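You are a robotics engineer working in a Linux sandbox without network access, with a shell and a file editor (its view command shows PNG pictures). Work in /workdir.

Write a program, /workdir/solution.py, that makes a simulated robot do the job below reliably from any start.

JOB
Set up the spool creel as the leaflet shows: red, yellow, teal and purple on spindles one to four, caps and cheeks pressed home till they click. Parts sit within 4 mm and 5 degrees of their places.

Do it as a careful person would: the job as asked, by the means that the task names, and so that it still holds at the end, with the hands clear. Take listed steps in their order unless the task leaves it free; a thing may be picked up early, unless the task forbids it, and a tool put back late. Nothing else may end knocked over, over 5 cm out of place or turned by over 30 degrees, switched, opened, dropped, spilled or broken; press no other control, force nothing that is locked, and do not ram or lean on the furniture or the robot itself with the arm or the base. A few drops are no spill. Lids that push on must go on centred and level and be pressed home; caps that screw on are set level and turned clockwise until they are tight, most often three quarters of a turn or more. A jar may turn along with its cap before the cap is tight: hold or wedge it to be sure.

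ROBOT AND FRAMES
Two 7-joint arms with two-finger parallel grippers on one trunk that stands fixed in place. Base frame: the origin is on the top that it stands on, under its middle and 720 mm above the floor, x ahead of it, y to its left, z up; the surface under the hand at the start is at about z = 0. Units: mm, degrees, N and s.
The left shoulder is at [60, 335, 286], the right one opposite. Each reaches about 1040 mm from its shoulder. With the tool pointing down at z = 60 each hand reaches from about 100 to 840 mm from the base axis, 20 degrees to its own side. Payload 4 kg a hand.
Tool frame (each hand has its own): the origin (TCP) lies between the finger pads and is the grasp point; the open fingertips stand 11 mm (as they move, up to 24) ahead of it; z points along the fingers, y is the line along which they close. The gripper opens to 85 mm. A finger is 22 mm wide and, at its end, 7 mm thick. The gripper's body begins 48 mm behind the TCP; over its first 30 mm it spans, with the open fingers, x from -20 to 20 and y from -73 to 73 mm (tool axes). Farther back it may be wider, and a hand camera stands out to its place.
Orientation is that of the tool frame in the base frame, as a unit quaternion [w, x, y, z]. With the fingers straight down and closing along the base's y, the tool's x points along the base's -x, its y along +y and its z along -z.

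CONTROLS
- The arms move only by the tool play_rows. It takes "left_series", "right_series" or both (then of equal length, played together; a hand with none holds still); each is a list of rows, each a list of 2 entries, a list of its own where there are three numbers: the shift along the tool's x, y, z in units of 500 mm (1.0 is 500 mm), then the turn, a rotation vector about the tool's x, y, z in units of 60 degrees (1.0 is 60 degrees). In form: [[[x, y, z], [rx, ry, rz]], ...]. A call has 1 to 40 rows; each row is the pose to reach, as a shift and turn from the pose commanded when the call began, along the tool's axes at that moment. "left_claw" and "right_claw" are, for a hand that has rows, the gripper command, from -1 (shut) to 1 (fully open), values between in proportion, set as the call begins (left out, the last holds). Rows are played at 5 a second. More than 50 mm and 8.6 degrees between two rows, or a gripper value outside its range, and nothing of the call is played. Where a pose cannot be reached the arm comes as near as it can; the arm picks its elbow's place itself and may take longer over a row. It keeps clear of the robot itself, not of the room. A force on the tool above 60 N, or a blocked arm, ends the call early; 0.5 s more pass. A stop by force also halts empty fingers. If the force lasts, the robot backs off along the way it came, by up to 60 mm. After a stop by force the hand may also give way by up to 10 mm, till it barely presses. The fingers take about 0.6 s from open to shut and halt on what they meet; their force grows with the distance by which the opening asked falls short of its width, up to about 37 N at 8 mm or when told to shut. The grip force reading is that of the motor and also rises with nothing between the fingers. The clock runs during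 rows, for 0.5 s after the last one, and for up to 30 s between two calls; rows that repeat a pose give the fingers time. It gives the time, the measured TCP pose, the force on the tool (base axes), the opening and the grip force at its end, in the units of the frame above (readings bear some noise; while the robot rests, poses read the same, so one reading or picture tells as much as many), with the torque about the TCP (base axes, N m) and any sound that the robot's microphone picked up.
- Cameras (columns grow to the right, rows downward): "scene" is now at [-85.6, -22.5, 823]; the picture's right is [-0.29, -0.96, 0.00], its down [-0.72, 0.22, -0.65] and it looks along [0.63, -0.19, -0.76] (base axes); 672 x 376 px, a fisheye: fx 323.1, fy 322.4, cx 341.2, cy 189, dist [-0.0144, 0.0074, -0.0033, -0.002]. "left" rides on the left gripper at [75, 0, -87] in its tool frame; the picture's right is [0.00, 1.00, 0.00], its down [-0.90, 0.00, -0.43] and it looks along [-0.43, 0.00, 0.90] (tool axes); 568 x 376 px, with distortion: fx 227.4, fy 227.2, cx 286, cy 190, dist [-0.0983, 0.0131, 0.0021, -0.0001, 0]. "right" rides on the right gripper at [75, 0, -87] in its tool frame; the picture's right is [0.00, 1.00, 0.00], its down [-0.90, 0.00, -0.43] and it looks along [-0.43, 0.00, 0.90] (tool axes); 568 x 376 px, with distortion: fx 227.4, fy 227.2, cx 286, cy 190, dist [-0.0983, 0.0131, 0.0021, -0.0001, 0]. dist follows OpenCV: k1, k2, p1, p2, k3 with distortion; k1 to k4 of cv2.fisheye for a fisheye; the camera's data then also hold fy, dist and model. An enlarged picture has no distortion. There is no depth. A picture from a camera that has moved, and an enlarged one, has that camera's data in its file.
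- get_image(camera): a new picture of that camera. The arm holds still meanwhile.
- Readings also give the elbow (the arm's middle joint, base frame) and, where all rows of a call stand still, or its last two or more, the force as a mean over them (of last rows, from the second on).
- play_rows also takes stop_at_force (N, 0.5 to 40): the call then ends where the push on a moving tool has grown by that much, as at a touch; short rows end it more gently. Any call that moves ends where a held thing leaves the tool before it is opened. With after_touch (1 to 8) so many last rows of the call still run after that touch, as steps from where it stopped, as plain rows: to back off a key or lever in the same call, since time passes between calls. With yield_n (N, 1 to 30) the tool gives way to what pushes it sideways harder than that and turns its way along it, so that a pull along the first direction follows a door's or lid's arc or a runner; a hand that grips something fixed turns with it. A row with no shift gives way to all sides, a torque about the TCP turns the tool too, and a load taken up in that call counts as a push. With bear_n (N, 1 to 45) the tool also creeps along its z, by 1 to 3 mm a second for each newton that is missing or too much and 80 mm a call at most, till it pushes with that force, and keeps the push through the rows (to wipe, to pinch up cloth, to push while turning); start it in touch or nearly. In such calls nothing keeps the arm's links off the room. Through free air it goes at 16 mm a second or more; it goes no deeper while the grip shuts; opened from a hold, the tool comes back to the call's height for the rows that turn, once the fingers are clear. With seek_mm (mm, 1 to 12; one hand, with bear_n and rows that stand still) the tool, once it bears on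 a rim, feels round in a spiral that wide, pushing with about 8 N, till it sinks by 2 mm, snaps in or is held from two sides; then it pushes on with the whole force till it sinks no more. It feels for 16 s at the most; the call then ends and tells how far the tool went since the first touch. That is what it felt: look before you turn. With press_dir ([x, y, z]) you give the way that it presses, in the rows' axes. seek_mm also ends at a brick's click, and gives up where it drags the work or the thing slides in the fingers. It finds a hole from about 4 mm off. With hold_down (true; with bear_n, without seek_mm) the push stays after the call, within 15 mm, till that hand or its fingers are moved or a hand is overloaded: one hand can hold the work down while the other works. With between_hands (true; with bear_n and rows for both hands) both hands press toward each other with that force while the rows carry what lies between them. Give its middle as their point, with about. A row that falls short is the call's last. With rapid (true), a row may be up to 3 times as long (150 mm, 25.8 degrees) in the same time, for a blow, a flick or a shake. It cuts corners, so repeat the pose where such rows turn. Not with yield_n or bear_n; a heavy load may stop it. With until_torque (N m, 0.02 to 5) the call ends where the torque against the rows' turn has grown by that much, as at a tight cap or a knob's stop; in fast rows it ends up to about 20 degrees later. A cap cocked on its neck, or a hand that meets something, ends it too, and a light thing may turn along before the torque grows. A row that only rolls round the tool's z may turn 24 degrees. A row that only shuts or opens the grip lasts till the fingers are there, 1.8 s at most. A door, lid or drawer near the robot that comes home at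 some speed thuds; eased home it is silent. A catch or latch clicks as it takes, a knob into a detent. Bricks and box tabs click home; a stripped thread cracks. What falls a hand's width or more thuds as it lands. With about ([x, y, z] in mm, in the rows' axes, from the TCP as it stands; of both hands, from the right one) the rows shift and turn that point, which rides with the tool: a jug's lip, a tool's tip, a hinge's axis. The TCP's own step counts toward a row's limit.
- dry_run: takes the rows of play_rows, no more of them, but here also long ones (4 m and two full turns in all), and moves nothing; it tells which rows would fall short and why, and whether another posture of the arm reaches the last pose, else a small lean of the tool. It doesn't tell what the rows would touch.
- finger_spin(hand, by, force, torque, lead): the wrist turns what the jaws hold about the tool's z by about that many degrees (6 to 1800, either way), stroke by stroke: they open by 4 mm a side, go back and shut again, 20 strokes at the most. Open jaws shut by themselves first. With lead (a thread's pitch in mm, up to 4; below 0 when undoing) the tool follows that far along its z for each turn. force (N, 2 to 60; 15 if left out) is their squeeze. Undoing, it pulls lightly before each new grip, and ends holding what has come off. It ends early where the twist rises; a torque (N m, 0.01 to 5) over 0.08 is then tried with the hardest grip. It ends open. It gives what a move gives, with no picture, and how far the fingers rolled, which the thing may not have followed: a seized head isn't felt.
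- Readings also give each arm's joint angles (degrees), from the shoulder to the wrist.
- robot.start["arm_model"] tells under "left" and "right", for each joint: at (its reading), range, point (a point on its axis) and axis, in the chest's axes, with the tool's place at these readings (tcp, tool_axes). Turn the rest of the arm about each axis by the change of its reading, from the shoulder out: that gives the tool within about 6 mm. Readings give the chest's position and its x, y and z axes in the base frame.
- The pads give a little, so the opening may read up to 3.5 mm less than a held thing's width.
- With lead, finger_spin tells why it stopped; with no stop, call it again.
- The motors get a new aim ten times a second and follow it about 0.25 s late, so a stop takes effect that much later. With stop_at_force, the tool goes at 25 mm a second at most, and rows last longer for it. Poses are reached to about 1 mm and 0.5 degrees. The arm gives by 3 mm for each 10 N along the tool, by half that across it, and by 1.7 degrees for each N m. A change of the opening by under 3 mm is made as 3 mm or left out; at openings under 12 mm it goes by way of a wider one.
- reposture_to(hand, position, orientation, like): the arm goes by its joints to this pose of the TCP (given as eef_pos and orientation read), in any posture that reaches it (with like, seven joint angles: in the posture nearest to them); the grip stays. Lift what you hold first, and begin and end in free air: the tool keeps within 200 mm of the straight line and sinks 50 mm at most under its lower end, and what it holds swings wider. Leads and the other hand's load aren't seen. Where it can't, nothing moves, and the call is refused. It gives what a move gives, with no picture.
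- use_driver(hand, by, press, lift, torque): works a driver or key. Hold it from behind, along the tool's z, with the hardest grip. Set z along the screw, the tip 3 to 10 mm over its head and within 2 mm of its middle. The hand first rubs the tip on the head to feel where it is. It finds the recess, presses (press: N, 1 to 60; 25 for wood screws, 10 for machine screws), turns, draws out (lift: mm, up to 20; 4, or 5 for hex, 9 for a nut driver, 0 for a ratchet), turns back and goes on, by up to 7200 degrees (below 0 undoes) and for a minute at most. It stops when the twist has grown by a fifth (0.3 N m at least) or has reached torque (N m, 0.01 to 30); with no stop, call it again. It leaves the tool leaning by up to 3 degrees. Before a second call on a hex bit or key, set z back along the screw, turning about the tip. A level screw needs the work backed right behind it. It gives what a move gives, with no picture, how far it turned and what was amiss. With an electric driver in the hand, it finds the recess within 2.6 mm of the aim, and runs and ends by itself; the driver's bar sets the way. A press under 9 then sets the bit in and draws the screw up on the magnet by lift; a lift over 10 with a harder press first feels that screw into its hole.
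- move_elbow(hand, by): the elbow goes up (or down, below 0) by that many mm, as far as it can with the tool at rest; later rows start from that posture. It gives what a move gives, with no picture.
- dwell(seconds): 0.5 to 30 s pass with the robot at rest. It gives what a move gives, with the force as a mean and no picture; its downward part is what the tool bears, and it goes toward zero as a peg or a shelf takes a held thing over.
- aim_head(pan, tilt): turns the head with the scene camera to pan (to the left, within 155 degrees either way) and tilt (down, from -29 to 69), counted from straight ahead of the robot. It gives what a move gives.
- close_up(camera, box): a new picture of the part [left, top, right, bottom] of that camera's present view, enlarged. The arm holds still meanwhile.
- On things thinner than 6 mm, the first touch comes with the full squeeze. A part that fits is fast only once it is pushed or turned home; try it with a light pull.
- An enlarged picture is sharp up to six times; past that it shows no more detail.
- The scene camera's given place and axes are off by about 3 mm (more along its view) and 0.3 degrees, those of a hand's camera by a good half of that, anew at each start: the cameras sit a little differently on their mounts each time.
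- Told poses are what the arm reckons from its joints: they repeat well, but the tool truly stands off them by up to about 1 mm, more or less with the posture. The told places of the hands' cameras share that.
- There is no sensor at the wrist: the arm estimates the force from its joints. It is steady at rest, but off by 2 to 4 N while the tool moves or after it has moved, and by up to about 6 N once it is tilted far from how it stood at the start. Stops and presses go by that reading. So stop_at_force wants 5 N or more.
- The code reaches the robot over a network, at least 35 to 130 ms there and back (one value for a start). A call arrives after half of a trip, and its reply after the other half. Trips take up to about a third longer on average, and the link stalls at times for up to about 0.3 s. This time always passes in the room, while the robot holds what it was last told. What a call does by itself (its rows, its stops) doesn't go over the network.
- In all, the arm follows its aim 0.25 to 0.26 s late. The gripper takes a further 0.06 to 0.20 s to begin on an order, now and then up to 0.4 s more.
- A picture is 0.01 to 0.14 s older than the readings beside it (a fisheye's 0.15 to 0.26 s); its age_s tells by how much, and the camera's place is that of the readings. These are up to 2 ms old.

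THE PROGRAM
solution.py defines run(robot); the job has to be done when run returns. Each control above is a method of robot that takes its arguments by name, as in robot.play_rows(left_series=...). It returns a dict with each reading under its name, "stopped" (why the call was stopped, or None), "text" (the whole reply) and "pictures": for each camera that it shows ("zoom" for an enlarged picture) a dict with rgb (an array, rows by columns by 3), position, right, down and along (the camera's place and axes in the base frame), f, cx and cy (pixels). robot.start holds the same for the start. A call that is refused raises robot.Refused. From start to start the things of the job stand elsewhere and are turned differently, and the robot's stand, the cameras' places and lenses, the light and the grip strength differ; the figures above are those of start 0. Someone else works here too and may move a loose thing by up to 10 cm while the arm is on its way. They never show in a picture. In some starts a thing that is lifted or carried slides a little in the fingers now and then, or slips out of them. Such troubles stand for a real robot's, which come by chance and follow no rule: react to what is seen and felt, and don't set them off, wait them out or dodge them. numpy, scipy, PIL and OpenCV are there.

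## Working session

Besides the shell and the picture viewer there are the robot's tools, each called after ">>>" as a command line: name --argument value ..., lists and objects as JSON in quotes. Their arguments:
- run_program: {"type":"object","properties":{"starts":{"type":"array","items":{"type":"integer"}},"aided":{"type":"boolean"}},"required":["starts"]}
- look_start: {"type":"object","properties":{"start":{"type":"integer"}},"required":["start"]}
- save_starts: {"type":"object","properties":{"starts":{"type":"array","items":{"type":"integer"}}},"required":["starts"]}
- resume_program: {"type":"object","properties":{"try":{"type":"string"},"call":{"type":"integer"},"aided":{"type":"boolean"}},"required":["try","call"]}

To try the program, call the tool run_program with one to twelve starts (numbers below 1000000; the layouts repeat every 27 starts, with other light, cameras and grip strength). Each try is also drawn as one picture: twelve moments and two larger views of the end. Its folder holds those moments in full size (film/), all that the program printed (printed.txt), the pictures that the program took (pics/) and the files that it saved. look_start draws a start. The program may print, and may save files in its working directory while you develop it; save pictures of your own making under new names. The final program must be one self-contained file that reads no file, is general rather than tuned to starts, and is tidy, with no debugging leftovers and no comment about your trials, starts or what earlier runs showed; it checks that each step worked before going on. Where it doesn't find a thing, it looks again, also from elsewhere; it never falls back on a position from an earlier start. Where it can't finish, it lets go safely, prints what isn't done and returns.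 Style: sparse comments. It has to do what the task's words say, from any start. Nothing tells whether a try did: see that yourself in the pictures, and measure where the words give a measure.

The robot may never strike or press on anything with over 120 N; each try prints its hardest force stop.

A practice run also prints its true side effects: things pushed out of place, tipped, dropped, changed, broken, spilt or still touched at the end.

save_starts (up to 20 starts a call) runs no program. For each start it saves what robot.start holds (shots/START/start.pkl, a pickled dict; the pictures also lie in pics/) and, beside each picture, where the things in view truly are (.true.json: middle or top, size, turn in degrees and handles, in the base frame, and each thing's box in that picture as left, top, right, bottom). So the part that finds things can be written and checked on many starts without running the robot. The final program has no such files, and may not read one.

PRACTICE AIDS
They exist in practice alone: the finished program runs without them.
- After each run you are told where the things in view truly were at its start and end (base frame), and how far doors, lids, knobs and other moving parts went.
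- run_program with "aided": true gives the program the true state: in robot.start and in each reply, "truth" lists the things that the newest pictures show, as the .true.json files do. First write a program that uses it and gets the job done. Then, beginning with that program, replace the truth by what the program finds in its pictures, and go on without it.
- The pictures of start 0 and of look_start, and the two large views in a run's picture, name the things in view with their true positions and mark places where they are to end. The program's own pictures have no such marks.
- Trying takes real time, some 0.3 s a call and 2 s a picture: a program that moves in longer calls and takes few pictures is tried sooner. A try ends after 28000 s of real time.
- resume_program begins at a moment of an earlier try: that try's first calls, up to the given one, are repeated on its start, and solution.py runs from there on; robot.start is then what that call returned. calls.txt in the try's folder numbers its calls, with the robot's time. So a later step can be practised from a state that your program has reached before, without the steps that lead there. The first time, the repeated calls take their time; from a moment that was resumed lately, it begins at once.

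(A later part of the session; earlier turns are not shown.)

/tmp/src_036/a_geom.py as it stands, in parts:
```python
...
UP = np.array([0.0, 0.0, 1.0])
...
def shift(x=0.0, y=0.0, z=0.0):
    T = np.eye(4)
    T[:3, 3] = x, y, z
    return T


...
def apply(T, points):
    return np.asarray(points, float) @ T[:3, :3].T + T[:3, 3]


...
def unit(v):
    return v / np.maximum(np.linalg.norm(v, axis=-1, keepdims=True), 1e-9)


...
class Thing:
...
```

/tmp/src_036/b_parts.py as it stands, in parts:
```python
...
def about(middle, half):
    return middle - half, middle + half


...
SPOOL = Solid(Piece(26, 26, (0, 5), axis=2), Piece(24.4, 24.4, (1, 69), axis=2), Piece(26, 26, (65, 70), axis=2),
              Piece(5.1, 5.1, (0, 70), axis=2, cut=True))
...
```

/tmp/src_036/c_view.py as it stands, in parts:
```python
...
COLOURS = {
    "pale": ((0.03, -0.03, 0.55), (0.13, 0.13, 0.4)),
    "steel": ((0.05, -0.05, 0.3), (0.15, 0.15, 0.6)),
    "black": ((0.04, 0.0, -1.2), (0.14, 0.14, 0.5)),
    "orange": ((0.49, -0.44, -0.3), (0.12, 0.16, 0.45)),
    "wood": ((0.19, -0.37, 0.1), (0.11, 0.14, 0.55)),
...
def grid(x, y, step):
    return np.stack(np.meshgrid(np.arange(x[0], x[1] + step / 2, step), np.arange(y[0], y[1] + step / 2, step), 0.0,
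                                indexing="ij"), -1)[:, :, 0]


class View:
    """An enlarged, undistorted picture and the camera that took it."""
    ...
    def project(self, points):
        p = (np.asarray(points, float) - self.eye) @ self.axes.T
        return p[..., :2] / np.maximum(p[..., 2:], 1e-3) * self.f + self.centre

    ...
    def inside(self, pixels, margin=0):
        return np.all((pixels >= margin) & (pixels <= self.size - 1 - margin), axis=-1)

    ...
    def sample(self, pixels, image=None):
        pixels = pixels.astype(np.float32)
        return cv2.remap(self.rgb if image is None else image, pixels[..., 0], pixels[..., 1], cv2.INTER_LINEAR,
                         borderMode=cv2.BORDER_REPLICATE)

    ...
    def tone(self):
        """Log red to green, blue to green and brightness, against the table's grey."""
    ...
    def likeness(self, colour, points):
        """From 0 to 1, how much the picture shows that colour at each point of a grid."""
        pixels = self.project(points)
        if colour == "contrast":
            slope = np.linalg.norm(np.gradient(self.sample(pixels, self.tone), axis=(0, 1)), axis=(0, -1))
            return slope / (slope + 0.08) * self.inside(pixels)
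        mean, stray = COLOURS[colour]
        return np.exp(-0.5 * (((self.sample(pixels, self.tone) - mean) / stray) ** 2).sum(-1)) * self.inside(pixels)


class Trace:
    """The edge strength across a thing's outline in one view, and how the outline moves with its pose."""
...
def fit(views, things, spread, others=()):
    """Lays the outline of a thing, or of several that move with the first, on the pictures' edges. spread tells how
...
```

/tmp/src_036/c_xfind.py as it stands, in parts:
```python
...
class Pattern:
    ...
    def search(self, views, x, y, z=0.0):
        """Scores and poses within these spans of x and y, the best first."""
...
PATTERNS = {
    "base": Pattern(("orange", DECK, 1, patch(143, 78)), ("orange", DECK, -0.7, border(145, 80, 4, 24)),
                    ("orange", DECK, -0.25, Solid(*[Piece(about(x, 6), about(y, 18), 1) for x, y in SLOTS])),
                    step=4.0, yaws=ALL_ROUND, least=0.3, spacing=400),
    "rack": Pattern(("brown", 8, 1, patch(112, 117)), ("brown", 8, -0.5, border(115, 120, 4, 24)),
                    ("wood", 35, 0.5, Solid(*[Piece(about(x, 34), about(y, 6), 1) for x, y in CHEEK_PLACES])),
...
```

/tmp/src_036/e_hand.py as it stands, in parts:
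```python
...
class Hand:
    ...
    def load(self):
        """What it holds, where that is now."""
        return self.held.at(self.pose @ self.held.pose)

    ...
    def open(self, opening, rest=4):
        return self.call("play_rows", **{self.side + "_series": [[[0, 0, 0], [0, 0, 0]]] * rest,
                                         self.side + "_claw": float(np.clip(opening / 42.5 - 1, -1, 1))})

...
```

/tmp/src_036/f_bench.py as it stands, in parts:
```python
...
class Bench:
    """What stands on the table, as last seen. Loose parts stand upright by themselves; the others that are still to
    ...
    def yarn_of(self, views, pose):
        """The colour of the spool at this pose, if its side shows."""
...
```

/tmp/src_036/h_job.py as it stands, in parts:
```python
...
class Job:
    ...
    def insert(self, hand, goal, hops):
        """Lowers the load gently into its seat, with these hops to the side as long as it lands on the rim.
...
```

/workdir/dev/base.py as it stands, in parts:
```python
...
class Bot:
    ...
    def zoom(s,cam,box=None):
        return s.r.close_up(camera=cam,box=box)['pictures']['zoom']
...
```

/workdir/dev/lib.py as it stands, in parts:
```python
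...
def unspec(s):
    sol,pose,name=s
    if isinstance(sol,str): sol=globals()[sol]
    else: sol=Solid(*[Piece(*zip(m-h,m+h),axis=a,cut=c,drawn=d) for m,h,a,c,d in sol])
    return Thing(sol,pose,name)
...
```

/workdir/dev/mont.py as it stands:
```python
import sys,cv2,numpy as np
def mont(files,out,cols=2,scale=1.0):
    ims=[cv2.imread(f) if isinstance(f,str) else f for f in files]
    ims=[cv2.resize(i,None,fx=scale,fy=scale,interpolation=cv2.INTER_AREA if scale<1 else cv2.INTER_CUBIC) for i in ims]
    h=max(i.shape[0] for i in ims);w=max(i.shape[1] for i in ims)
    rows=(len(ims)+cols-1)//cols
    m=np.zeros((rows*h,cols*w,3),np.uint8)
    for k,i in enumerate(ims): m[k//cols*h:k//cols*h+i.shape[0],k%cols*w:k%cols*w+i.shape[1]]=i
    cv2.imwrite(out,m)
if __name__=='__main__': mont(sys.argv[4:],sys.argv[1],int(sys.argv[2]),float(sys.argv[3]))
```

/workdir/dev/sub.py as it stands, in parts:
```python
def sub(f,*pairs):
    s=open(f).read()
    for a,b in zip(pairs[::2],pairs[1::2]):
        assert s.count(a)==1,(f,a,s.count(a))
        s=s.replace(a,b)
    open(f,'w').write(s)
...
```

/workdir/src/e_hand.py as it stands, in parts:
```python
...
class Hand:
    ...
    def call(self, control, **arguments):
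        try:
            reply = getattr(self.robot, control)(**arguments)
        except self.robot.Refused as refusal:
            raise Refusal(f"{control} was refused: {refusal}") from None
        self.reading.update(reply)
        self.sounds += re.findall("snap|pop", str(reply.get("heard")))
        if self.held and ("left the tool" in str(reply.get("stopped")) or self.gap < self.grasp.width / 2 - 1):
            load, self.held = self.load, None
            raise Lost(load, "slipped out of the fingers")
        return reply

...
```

View /tmp/m.png

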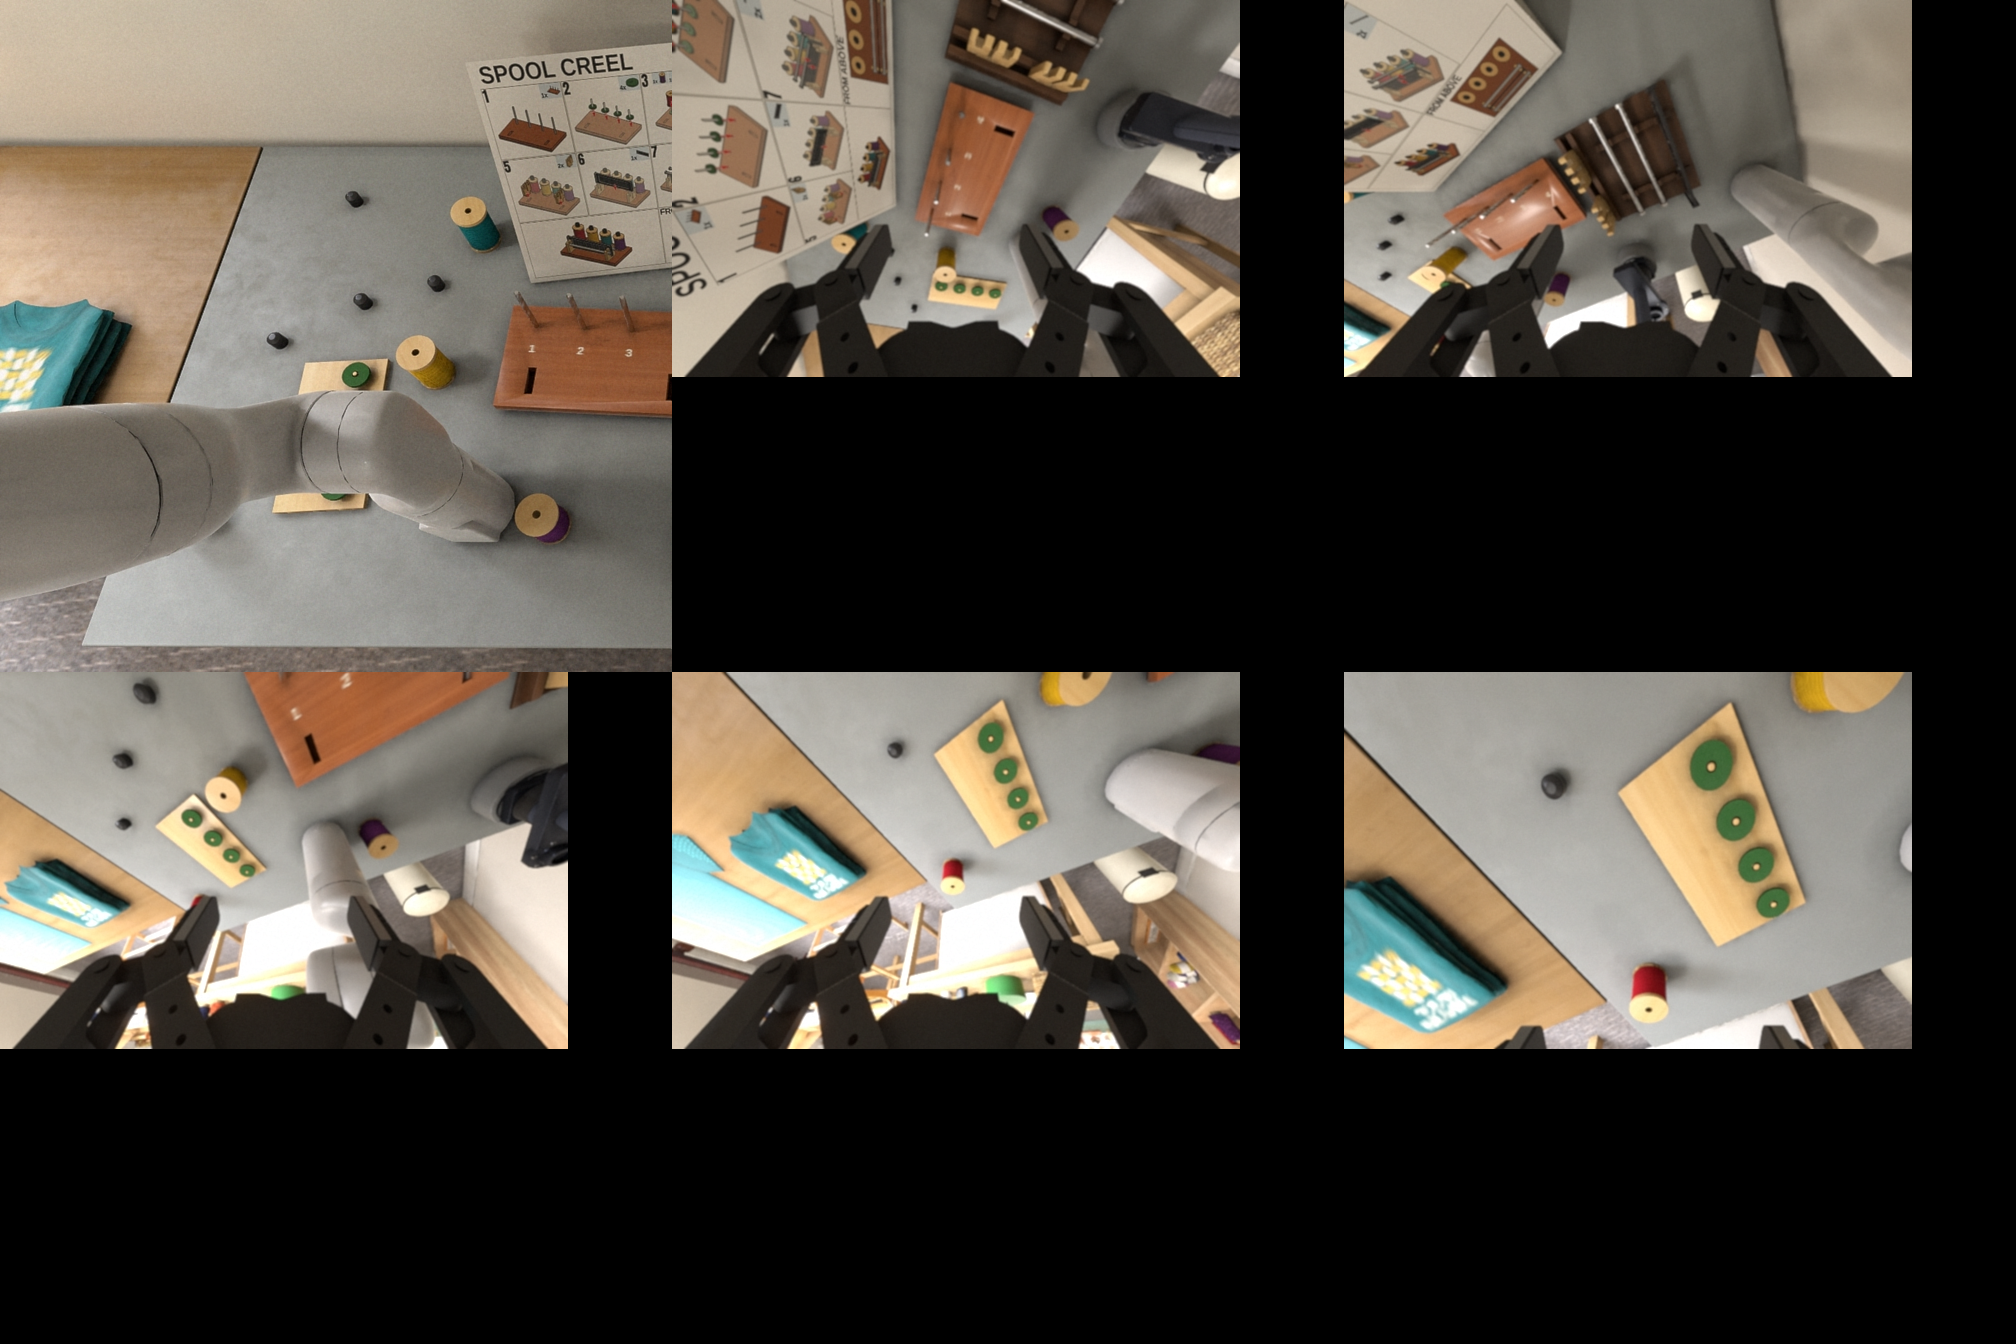

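```bash
cd /workdir; cat > /tmp/t.py <<'EOF'
from lib import *
from PIL import Image
import re
def pic(f):
    j = json.load(open(f[:-4] + '.json')); j = j.get('camera', j)
    j['rgb'] = np.array(Image.open(f).convert('RGB')); return j
rows = []
ring_ = np.array([[(16 * np.cos(a), 16 * np.sin(a), 70) for a in np.arange(0, 6.28, .5)]])
for r in sorted(glob.glob('runs/029_*') + glob.glob('runs/030_*') + glob.glob('runs/037_*'))[int(sys.argv[1])::2]:
    fs = sorted(glob.glob(r + '/state/*.pkl'), key=lambda f: int(os.path.basename(f)[:-4]))
    d = pickle.load(open(fs[4], 'rb')); spools = [unspec(s) for s in d['loose'] if s[0] == 'SPOOL']
    if 'start72' in r: spools.append(Thing(SPOOL, shift(46, 713, 0), 'red spool'))
    for f in sorted(glob.glob(r + '/pics/*zoom.png'))[:42]:
        v = View(pic(f))
        for sp in spools:
            top = sp.middle + 35 * UP; ray = top - v.eye
            if not (v.inside(v.project(top), 25) and ray @ v.axes[2] > 0 and -unit(ray)[2] > 0.6): continue
            if fit([v], sp, (4, 4, .3, 0, 0, 0))[1] < 0.7: continue
            T = fit([v], sp, (4, 4, .3, 0, 0, 0))[0]; px = v.project(apply(T, ring_))
            sc = max([s for s, P_ in PATTERNS['spool'].search([v], about(T[0, 3], 6), about(T[1, 3], 6))] or [0])
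            rows.append((f, v.eye[2] > 700, T, np.median(v.sample(px)[0], 0), np.median(v.sample(px, v.tone)[0], 0), sc))
pickle.dump(rows, open('/tmp/R%s.pkl' % sys.argv[1], 'wb'))
EOF
export OMP_NUM_THREADS=1; time (dev/py /tmp/t.py 0 > /tmp/o0 2>&1 & dev/py /tmp/t.py 1 > /tmp/o1 2>&1; wait); cat /tmp/o0 /tmp/o1; cat > /tmp/u.py <<'EOF'
from lib import *
R = pickle.load(open('/tmp/R0.pkl', 'rb')) + pickle.load(open('/tmp/R1.pkl', 'rb'))
rgb = np.array([r[3] for r in R]); tone = np.array([r[4] for r in R]); sc = np.array([r[5] for r in R]); print(len(R), (sc == 0).mean())
for lo, hi in ((0, 60), (60, 100), (100, 140), (140, 170), (170, 190), (190, 205), (205, 220), (220, 235), (235, 245), (245, 256)):
    m = (rgb[:, 1] >= lo) & (rgb[:, 1] < hi)
    if m.any(): print(lo, hi, m.sum(), rgb[m].mean(0), 'tone', tone[m].mean(0), tone[m].std(0), 'missed %.2f' % (sc[m] == 0).mean(), 'score %.2f' % sc[m].mean())
EOF
dev/py /tmp/u.py
```

```text
657 0.0563165905631659
60 100 2 [98.  82.5 63. ] tone [ 0.19 -0.3  -0.32] [0.03 0.09 0.15] missed 0.50 score 0.40
100 140 121 [160.48 127.6   79.77] tone [ 0.2  -0.37  0.13] [0.02 0.03 0.14] missed 0.00 score 0.89
140 170 261 [190.4  155.87 103.27] tone [ 0.19 -0.34  0.24] [0.01 0.04 0.1 ] missed 0.01 score 0.85
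170 190 167 [216.96 178.47 122.74] tone [ 0.17 -0.31  0.3 ] [0.02 0.05 0.1 ] missed 0.06 score 0.71
190 205 60 [235.18 196.52 137.67] tone [ 0.16 -0.29  0.33] [0.02 0.06 0.1 ] missed 0.12 score 0.63
205 220 32 [249.44 211.94 152.91] tone [ 0.14 -0.26  0.36] [0.03 0.04 0.08] missed 0.19 score 0.46
220 235 7 [254.57 223.43 162.71] tone [ 0.11 -0.24  0.39] [0.01 0.03 0.07] missed 0.57 score 0.19
235 245 6 [254.67 240.   179.5 ] tone [ 0.03 -0.21  0.48] [0.02 0.1  0.09] missed 1.00 score 0.00
245 256 1 [255. 250. 179.] tone [ 0.   -0.27  0.4 ] [0. 0. 0.] missed 1.00 score 0.00
real	1m6.244s
user	1m59.374s
sys	0m2.365s
```

```bash
cd /workdir; cat > /tmp/e.py <<'EOF'
import sys; sys.path.insert(0, 'dev')
from sub import *
sub('src/c_view.py', '''        mean, stray = COLOURS[colour]
        return np.exp(-0.5 * (((self.sample(pixels, self.tone) - mean) / stray) ** 2).sum(-1)) * self.inside(pixels)
''', '''        mean, stray = COLOURS[colour]
        glare = np.clip(self.sample(pixels)[..., 1:2] / 100 - 1.5, 0, 1) ** 2
        off = self.sample(pixels, self.tone) - mean * (1 - glare * (0.9, 0.5, 0))
        return np.exp(-0.5 * ((off / stray) ** 2).sum(-1)) * self.inside(pixels)
''')
sub('src/c_view.py', '''shows that colour at each point of a grid."""''', '''shows that colour at each point of a grid; glare washes colours out."""''')
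EOF
python3 /tmp/e.py; cat > /tmp/u.py <<'EOF'
from lib import *
from PIL import Image
def pic(f):
    j = json.load(open(f[:-4] + '.json')); j = j.get('camera', j)
    j['rgb'] = np.array(Image.open(f).convert('RGB')); return j
R = pickle.load(open('/tmp/R0.pkl', 'rb')) + pickle.load(open('/tmp/R1.pkl', 'rb'))
R = [r for r in R if r[5] < 0.45]; ims = []
for f, head, T, rgb, tone, sc in R:
    v = View(pic(f))
    s2 = max([s for s, P_ in PATTERNS['spool'].search([v], about(T[0, 3], 6), about(T[1, 3], 6))] or [0])
    if s2 < 0.3:
        print(f[5:], rgb, tone, '%.2f %.2f' % (sc, s2), 'dist %.0f' % np.linalg.norm(T[:3, 3] - v.eye))
        u = v.project(apply(T, [0, 0, 60])).astype(int); im = cv2.copyMakeBorder(v.rgb[..., ::-1], 60, 60, 60, 60, 0)
        ims.append(cv2.resize(im[u[1]:u[1] + 120, u[0]:u[0] + 120], (160, 160)))
print(len(R), len(ims)); mont(ims, '/tmp/m.png', 7)
EOF
dev/py /tmp/u.py
```

```text
029_start54/pics/014_zoom.png [206. 176. 134.] [ 0.16 -0.22  0.39] 0.00 0.00 dist 440
029_start54/pics/017_zoom.png [186. 163. 131.] [ 0.13 -0.16  0.53] 0.00 0.00 dist 407
029_start54/pics/036_zoom.png [188. 168. 141.] [ 0.14 -0.17  0.45] 0.27 0.29 dist 423
030_start66/pics/019_zoom.png [210. 185. 146.] [ 0.16 -0.22  0.42] 0.00 0.00 dist 472
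030_start66/pics/038_zoom.png [70. 68. 64.] [ 0.17 -0.21 -0.47] 0.00 0.00 dist 459
030_start68/pics/019_zoom.png [212. 178. 141.] [ 0.13 -0.18  0.4 ] 0.00 0.00 dist 441
030_start70/pics/046_zoom.png [209. 188. 144.] [ 0.06 -0.15  0.32] 0.00 0.00 dist 402
030_start72/pics/016_zoom.png [241. 200. 148.] [ 0.15 -0.22  0.38] 0.00 0.00 dist 539
030_start72/pics/045_zoom.png [252. 221. 159.] [ 0.11 -0.28  0.44] 0.00 0.00 dist 463
029_start55/pics/020_zoom.png [213. 187. 153.] [ 0.11 -0.13  0.62] 0.00 0.00 dist 403
029_start63/pics/038_zoom.png [222. 178. 124.] [ 0.15 -0.26  0.34] 0.00 0.29 dist 488
030_start69/pics/015_zoom.png [208. 179. 145.] [ 0.14 -0.18  0.46] 0.00 0.29 dist 416
030_start69/pics/021_zoom.png [217. 192. 166.] [ 0.11 -0.11  0.67] 0.00 0.00 dist 402
030_start71/pics/016_zoom.png [175. 145. 101.] [ 0.14 -0.21  0.39] 0.00 0.00 dist 538
037_start72/pics/016_zoom.png [241. 201. 148.] [ 0.15 -0.21  0.38] 0.00 0.00 dist 539
037_start72/pics/036_zoom.png [255. 250. 179.] [ 0.   -0.27  0.4 ] 0.00 0.00 dist 464
73 16
```

View /tmp/m.png

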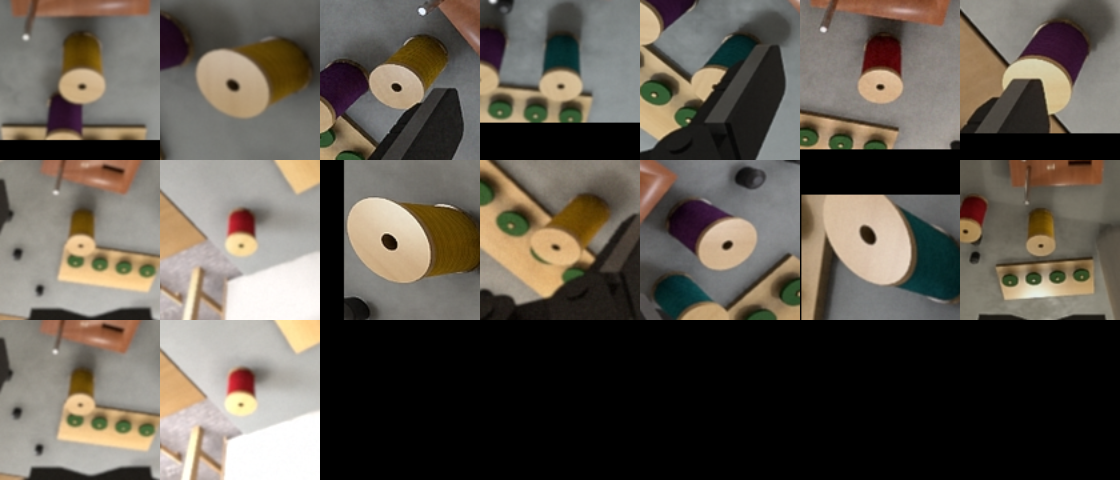

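```bash
cd /workdir; cat > /tmp/t.py <<'EOF'
from lib import *
from PIL import Image
def pic(f):
    j = json.load(open(f[:-4] + '.json')); j = j.get('camera', j)
    j['rgb'] = np.array(Image.open(f).convert('RGB')); return j
ims = []
for r, ks in (('037_start72', (36, 37, 74, 75, 135, 293, 373, 375, 406)), ('030_start72', (166, 168, 170, 187, 258, 283, 296, 323, 329))):
  for k in ks:
    f = f'runs/{r}/pics/{k:03d}_zoom.png'; v = View(pic(f)); sp = Thing(SPOOL, shift(46, 713, 0))
    res = PATTERNS['spool'].search([v], (30, 60), (698, 728))
    px = v.project(np.array([[[46 + 15, 713, 70.]]]))
    print(f, v.eye.round(), [(round(float(s), 2), T[:2, 3]) for s, T in res], 'top', v.sample(px)[0, 0], v.sample(px, v.tone)[0, 0], Bench.yarn_of(None, [v], sp.pose))
    u = v.project(apply(sp.pose, [0, 0, 60])).astype(int); im = cv2.copyMakeBorder(v.rgb[..., ::-1], 60, 60, 60, 60, 0)
    ims.append(cv2.resize(im[u[1]:u[1] + 120, u[0]:u[0] + 120], (160, 160)))
mont(ims, '/tmp/m.png', 9)
EOF
dev/py /tmp/t.py
```

```text
runs/037_start72/pics/036_zoom.png [300. 556. 350.] [] top [255 254 188] [-0.01 -0.25  0.42] red
runs/037_start72/pics/037_zoom.png [300. 556. 350.] [(0.61, array([ 44., 716.]))] top [254 239 178] [ 0.05 -0.25  0.38] red
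runs/037_start72/pics/074_zoom.png [320. 590. 302.] [(0.5, array([ 42., 716.]))] top [255 250 189] [-0.   -0.22  0.54] red
runs/037_start72/pics/075_zoom.png [320. 590. 303.] [(0.38, array([ 42., 716.]))] top [254 254 195] [-0.02 -0.21  0.51] red
runs/037_start72/pics/135_zoom.png [ 85. 519. 268.] [(0.62, array([ 50., 712.]))] top [254 254 204] [-0.02 -0.16  0.5 ] red
runs/037_start72/pics/293_zoom.png [100. 806. 387.] [(0.42, array([ 44., 712.]))] top [255 255 190] [-0.02 -0.23  0.52] None
runs/037_start72/pics/373_zoom.png [145. 502. 388.] [(0.56, array([ 44., 716.]))] top [254 253 207] [-0.02 -0.16  0.38] red
runs/037_start72/pics/375_zoom.png [448. 725. 388.] [] top [255 254 216] [-0.03 -0.08  0.62] red
runs/037_start72/pics/406_zoom.png [ -1. 714. 387.] [(0.55, array([ 50., 712.]))] top [254 254 199] [-0.02 -0.19  0.41] None
runs/030_start72/pics/166_zoom.png [ 85. 526. 400.] [(0.46, array([ 48., 710.]))] top [255 255 247] [-0.03  0.01  0.43] red
runs/030_start72/pics/168_zoom.png [124. 614. 388.] [(0.73, array([ 44., 712.]))] top [255 245 191] [ 0.01 -0.18  0.53] red
runs/030_start72/pics/170_zoom.png [179. 790. 388.] [(0.35, array([ 44., 712.]))] top [255 244 183] [ 0.02 -0.22  0.58] red
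runs/030_start72/pics/187_zoom.png [157. 248. 374.] [(0.51, array([ 50., 706.]))] top [255 252 195] [ 0.02 -0.2   0.63] red
runs/030_start72/pics/258_zoom.png [229. 297. 388.] [(0.34, array([ 48., 716.]))] top [253 232 171] [ 0.06 -0.23  0.53] red
runs/030_start72/pics/283_zoom.png [366. 680. 388.] [] top [254 228 173] [ 0.08 -0.19  0.69] red
runs/030_start72/pics/296_zoom.png [132. 514. 389.] [(0.71, array([ 44., 716.]))] top [254 254 204] [-0.02 -0.17  0.42] red
runs/030_start72/pics/323_zoom.png [127. 714. 387.] [(0.85, array([ 46., 716.]))] top [255 236 176] [ 0.06 -0.26  0.26] None
runs/030_start72/pics/329_zoom.png [  4. 796. 266.] [(0.7, array([ 48., 710.]))] top [255 255 205] [-0.01 -0.2   0.13] red
```

View /tmp/m.png

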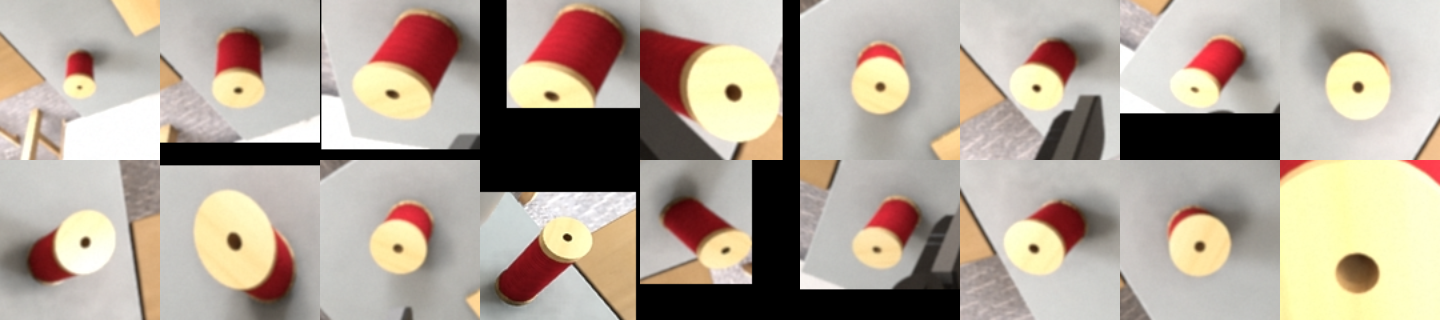

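```bash
cd /workdir; f=runs/037_start59/fits; python3 dev/mont.py /tmp/m.png 3 0.8 $f/056.jpg $f/065.jpg $f/066.jpg $f/067.jpg $f/075.jpg $f/076.jpg; grep -n "take_stock" runs/037_start59/log.txt | tail -2 | cut -c1-200; grep -E "fit .* fetch\* red" runs/037_start59/log.txt | awk 'NR%4==0' | sed -E 's/moved \[[^]]*\] //; s/ +/ /g' | cut -c1-120
```

```text
146: 229.9 #103 take_stock 0.5s was0.83@296,211,15 cap0.64@156,160,0 cap0.80@291,137,0 tea0.76@367,-91,0 yel0.79@104,88,0 pur0.76@118,235,0 red0.56@291,346,0 cap0.78@183,64,0 cap0.80@310,59,0
177: 273.1 #124 take_stock 0.2s red0.70@286,353,0 cap0.64@156,160,0 cap0.80@291,137,0 tea0.76@367,-91,0 yel0.79@104,88,0 pur0.76@118,235,0 cap0.78@183,64,0 cap0.80@310,59,0
 329.4 #149 fit 58 fetch* red spool share 0.94 at [344.55 124.19 24.46] 160.2 err [-2.42 0.95 0.46]
 396.5 #176 fit 70 fetch* red spool share 0.94 at [316.78 107.63 23.64] -18.0 err [-0.61 -0.86 -0.36]
 462.0 #200 fit 76 fetch* red spool share 0.94 at [315.25 108.76 24.23] 162.6 err [-2.08 0.44 0.23]
 508.7 #222 fit 82 fetch* red spool share 0.96 at [315.8 107.92 22.77] 162.5 err [-1.58 -0.57 -1.23]
 557.6 #243 fit 88 fetch* red spool share 0.90 at [315.36 109.09 23.72] 162.5 err [-1.99 0.73 -0.28]
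 620.8 #273 fit 94 fetch* red spool share 0.94 at [316.7 107.58 23.63] 162.5 err [-0.69 -0.92 -0.37]
 684.5 #299 fit 100 fetch* red spool share 0.96 at [317.62 107.94 23.06] 162.6 err [ 0.24 -0.54 -0.94]
```

View /tmp/m.png

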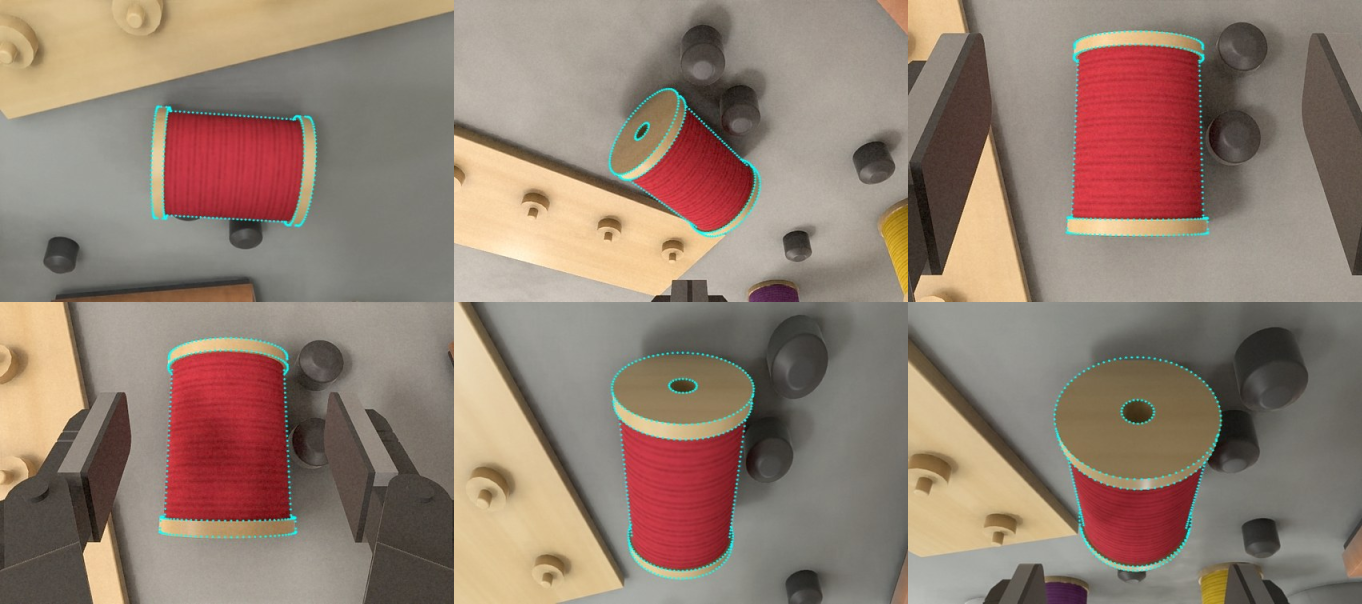

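```bash
cd /workdir; grep -H "slipped out" runs/0[123]*/log.txt | sed -E 's/runs\///; s/\/log.txt//; s/ +/ /g; s/Lost the//; s/slipped out of the fingers//' | awk '{printf "%s | ", $0} NR%3==0{print ""}'; echo; for k in washer spool cap cheek reed bar; do echo -n "$k: "; cat runs/0[23]*/log.txt | grep -c "FETCH.* $k"; done; sed -n '/^def fingertip/,/^class Arm/p' src/d_arm.py; grep -n -A12 "^def place_balls" src/*
```

```text
019_start8: 479.6 #258 !! fetch  cap  | 021_start10: 244.9 #115 !! aim  washer  | 021_start13: 500.8 #258 !! aim  cap  | 
022_start10: 375.6 #187 !! aim  teal spool  | 022_start19: 937.4 #455 !! fetch  reed  | 024_start19: 261.1 #136 !! set_aside  washer  | 
024_start19: 630.5 #342 !! fetch  teal spool  | 025_start27:1437.0 #811 !! fetch  cap  | 025_start29: 410.0 #194 !! fetch  yellow spool  | 
025_start29: 448.7 #208 !! fetch  yellow spool  | 027_start28: 380.6 #177 !! fetch  red spool  | 027_start29: 545.2 #239 !! fetch  yellow spool  | 
027_start29: 876.5 #407 !! aim  cap  | 027_start38: 329.7 #164 !! fetch  yellow spool  | 027_start38: 580.9 #270 !! aim  purple spool  | 
028_start29: 471.1 #220 !! fetch  purple spool  | 028_start29: 727.1 #354 !! aim  cap  | 028_start29: 826.1 #403 !! aim  cap  | 
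028_start39: 969.9 #473 !! fetch  cap  | 028_start40: 602.2 #280 !! fetch  purple spool  | 029_start55: 330.3 #162 !! fetch  yellow spool  | 
029_start55: 605.0 #323 !! aim  cap  | 029_start56: 379.5 #179 !! fetch  teal spool  | 029_start58: 300.5 #139 !! aim  red spool  | 
029_start58: 428.0 #201 !! fetch  teal spool  | 029_start58: 518.4 #242 !! aim  purple spool  | 029_start63: 308.6 #142 !! fetch  red spool  | 
029_start63: 536.4 #256 !! fetch  cap  | 029_start63: 635.5 #309 !! aim  cap  | 029_start65: 504.6 #247 !! aim  cap  | 
030_start66: 131.6 #46 !! aim  washer  | 030_start72: 663.8 #293 !! aim  red spool  | 034_start28: 337.6 #157 !! fetch  yellow spool  | 
034_start28:1113.3 #537 !! fetch  cheek  | 034_start32: 816.3 #379 !! fetch  cap  | 034_start56:1192.4 #562 !! aim  cheek  | 
034_start56:1311.0 #602 !! fetch  cheek  | 034_start56:1365.3 #621 !! set_aside  cheek  | 034_start63:1552.9 #724 !! fetch  cheek  | 
037_start31: 301.1 #139 !! aim  red spool  | 037_start31: 336.4 #155 !! fetch  red spool  | 037_start31: 615.9 #298 !! fetch  cap  | 
037_start59: 291.2 #132 !! aim  red spool  | 037_start59: 337.6 #153 !! fetch  red spool  | 
washer: 315
spool: 352
cap: 362
cheek: 166
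reed: 79
bar: 168
def fingertip(gap):
    """How far the fingertips stand ahead of the TCP at this opening."""
    return np.sqrt(57 ** 2 - (gap / 2 - 6) ** 2) - 33


@functools.lru_cache(None)
def fingers(gap):
    h, t = gap / 2, fingertip(gap)
    pieces = [Piece(20, 63 + 0.14 * gap, (-97, -49), drawn=False)]
    for s in (-1, 1):
        def side(a, b):
            return sorted((s * a, s * b))
        pieces += [Piece(11, side(h, h + 6.5), (t - 37.5, t)),
                   Piece(8, side(h + 1, h + 10.8), (t - 43, t - 6.5), drawn=False),
                   Piece(8, side(h + 1, h + 12.7), (t - 43, t - 9), drawn=False),
                   Piece(15, side(h - 1, h + 30), (t - 57, t - 43), drawn=False),
                   Piece(19, side(max(h - 12, 0), min(h + 46, 75)), (t - 76, t - 56), drawn=False)]
    return Solid(*pieces, step=1.5)


@functools.lru_cache(None)
def hand_balls(gap):
    rest = Solid(Piece(38, 38, (-172, -96), axis=2), Piece((-56, -34), 16, (-125, -80)),
                 Piece((63, 98), 13, (-117, -81)), Piece((35, 70), 9, (-128, -102)),
                 Piece((30, 80), 46, (-178, -128)), Piece(46, 46, (-355, -165), axis=2))
    return np.concatenate([fingers(gap).balls, rest.balls])


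def place_balls(poses, balls):
    """Balls given in a frame, at each of that frame's poses."""
    centres = balls[:, :3] @ np.swapaxes(poses[..., :3, :3], -1, -2) + poses[..., None, :3, 3]
    return np.concatenate([centres, np.broadcast_to(balls[:, 3:], (*centres.shape[:-1], 1))], -1)


def clearance(balls, things, far):
    """The least gap, up to far, between each set of balls and each thing."""
    x, y, z, r = np.ascontiguousarray(balls.reshape(-1, 4).T)
    lows, highs = [c - r - far for c in (x, y, z)], [c + r + far for c in (x, y, z)]
    span = np.min(lows, 1), np.max(highs, 1)
    gaps = np.full((len(balls), len(things)), float(far))
    for k, thing in enumerate(things):
        low, high = thing.corners().min(0), thing.corners().max(0)
        if np.all(span[0] < high) and np.all(span[1] > low):
            near = np.flatnonzero(np.all([(lows[a] < high[a]) & (highs[a] > low[a]) for a in range(3)], 0))
            d = thing.distance(np.c_[x[near], y[near], z[near]]) - r[near]
            np.minimum.at(gaps[:, k], near // (len(r) // len(balls)), d)
    return gaps


def rod(a, b, radius):
    length = np.linalg.norm(b - a)
    T = shift(*a)
    T[:3, :3] = Rotation.align_vectors([b - a], [UP])[0].as_matrix()
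    return Thing(Solid(Piece(radius, radius, (-radius, length + radius), axis=2)), T)


class Arm:
src/d_arm.py:39:def place_balls(poses, balls):
src/d_arm.py-40-    """Balls given in a frame, at each of that frame's poses."""
src/d_arm.py-41-    centres = balls[:, :3] @ np.swapaxes(poses[..., :3, :3], -1, -2) + poses[..., None, :3, 3]
src/d_arm.py-42-    return np.concatenate([centres, np.broadcast_to(balls[:, 3:], (*centres.shape[:-1], 1))], -1)
src/d_arm.py-43-
src/d_arm.py-44-
src/d_arm.py-45-def clearance(balls, things, far):
src/d_arm.py-46-    """The least gap, up to far, between each set of balls and each thing."""
src/d_arm.py-47-    x, y, z, r = np.ascontiguousarray(balls.reshape(-1, 4).T)
src/d_arm.py-48-    lows, highs = [c - r - far for c in (x, y, z)], [c + r + far for c in (x, y, z)]
src/d_arm.py-49-    span = np.min(lows, 1), np.max(highs, 1)
src/d_arm.py-50-    gaps = np.full((len(balls), len(things)), float(far))
src/d_arm.py-51-    for k, thing in enumerate(things):
```

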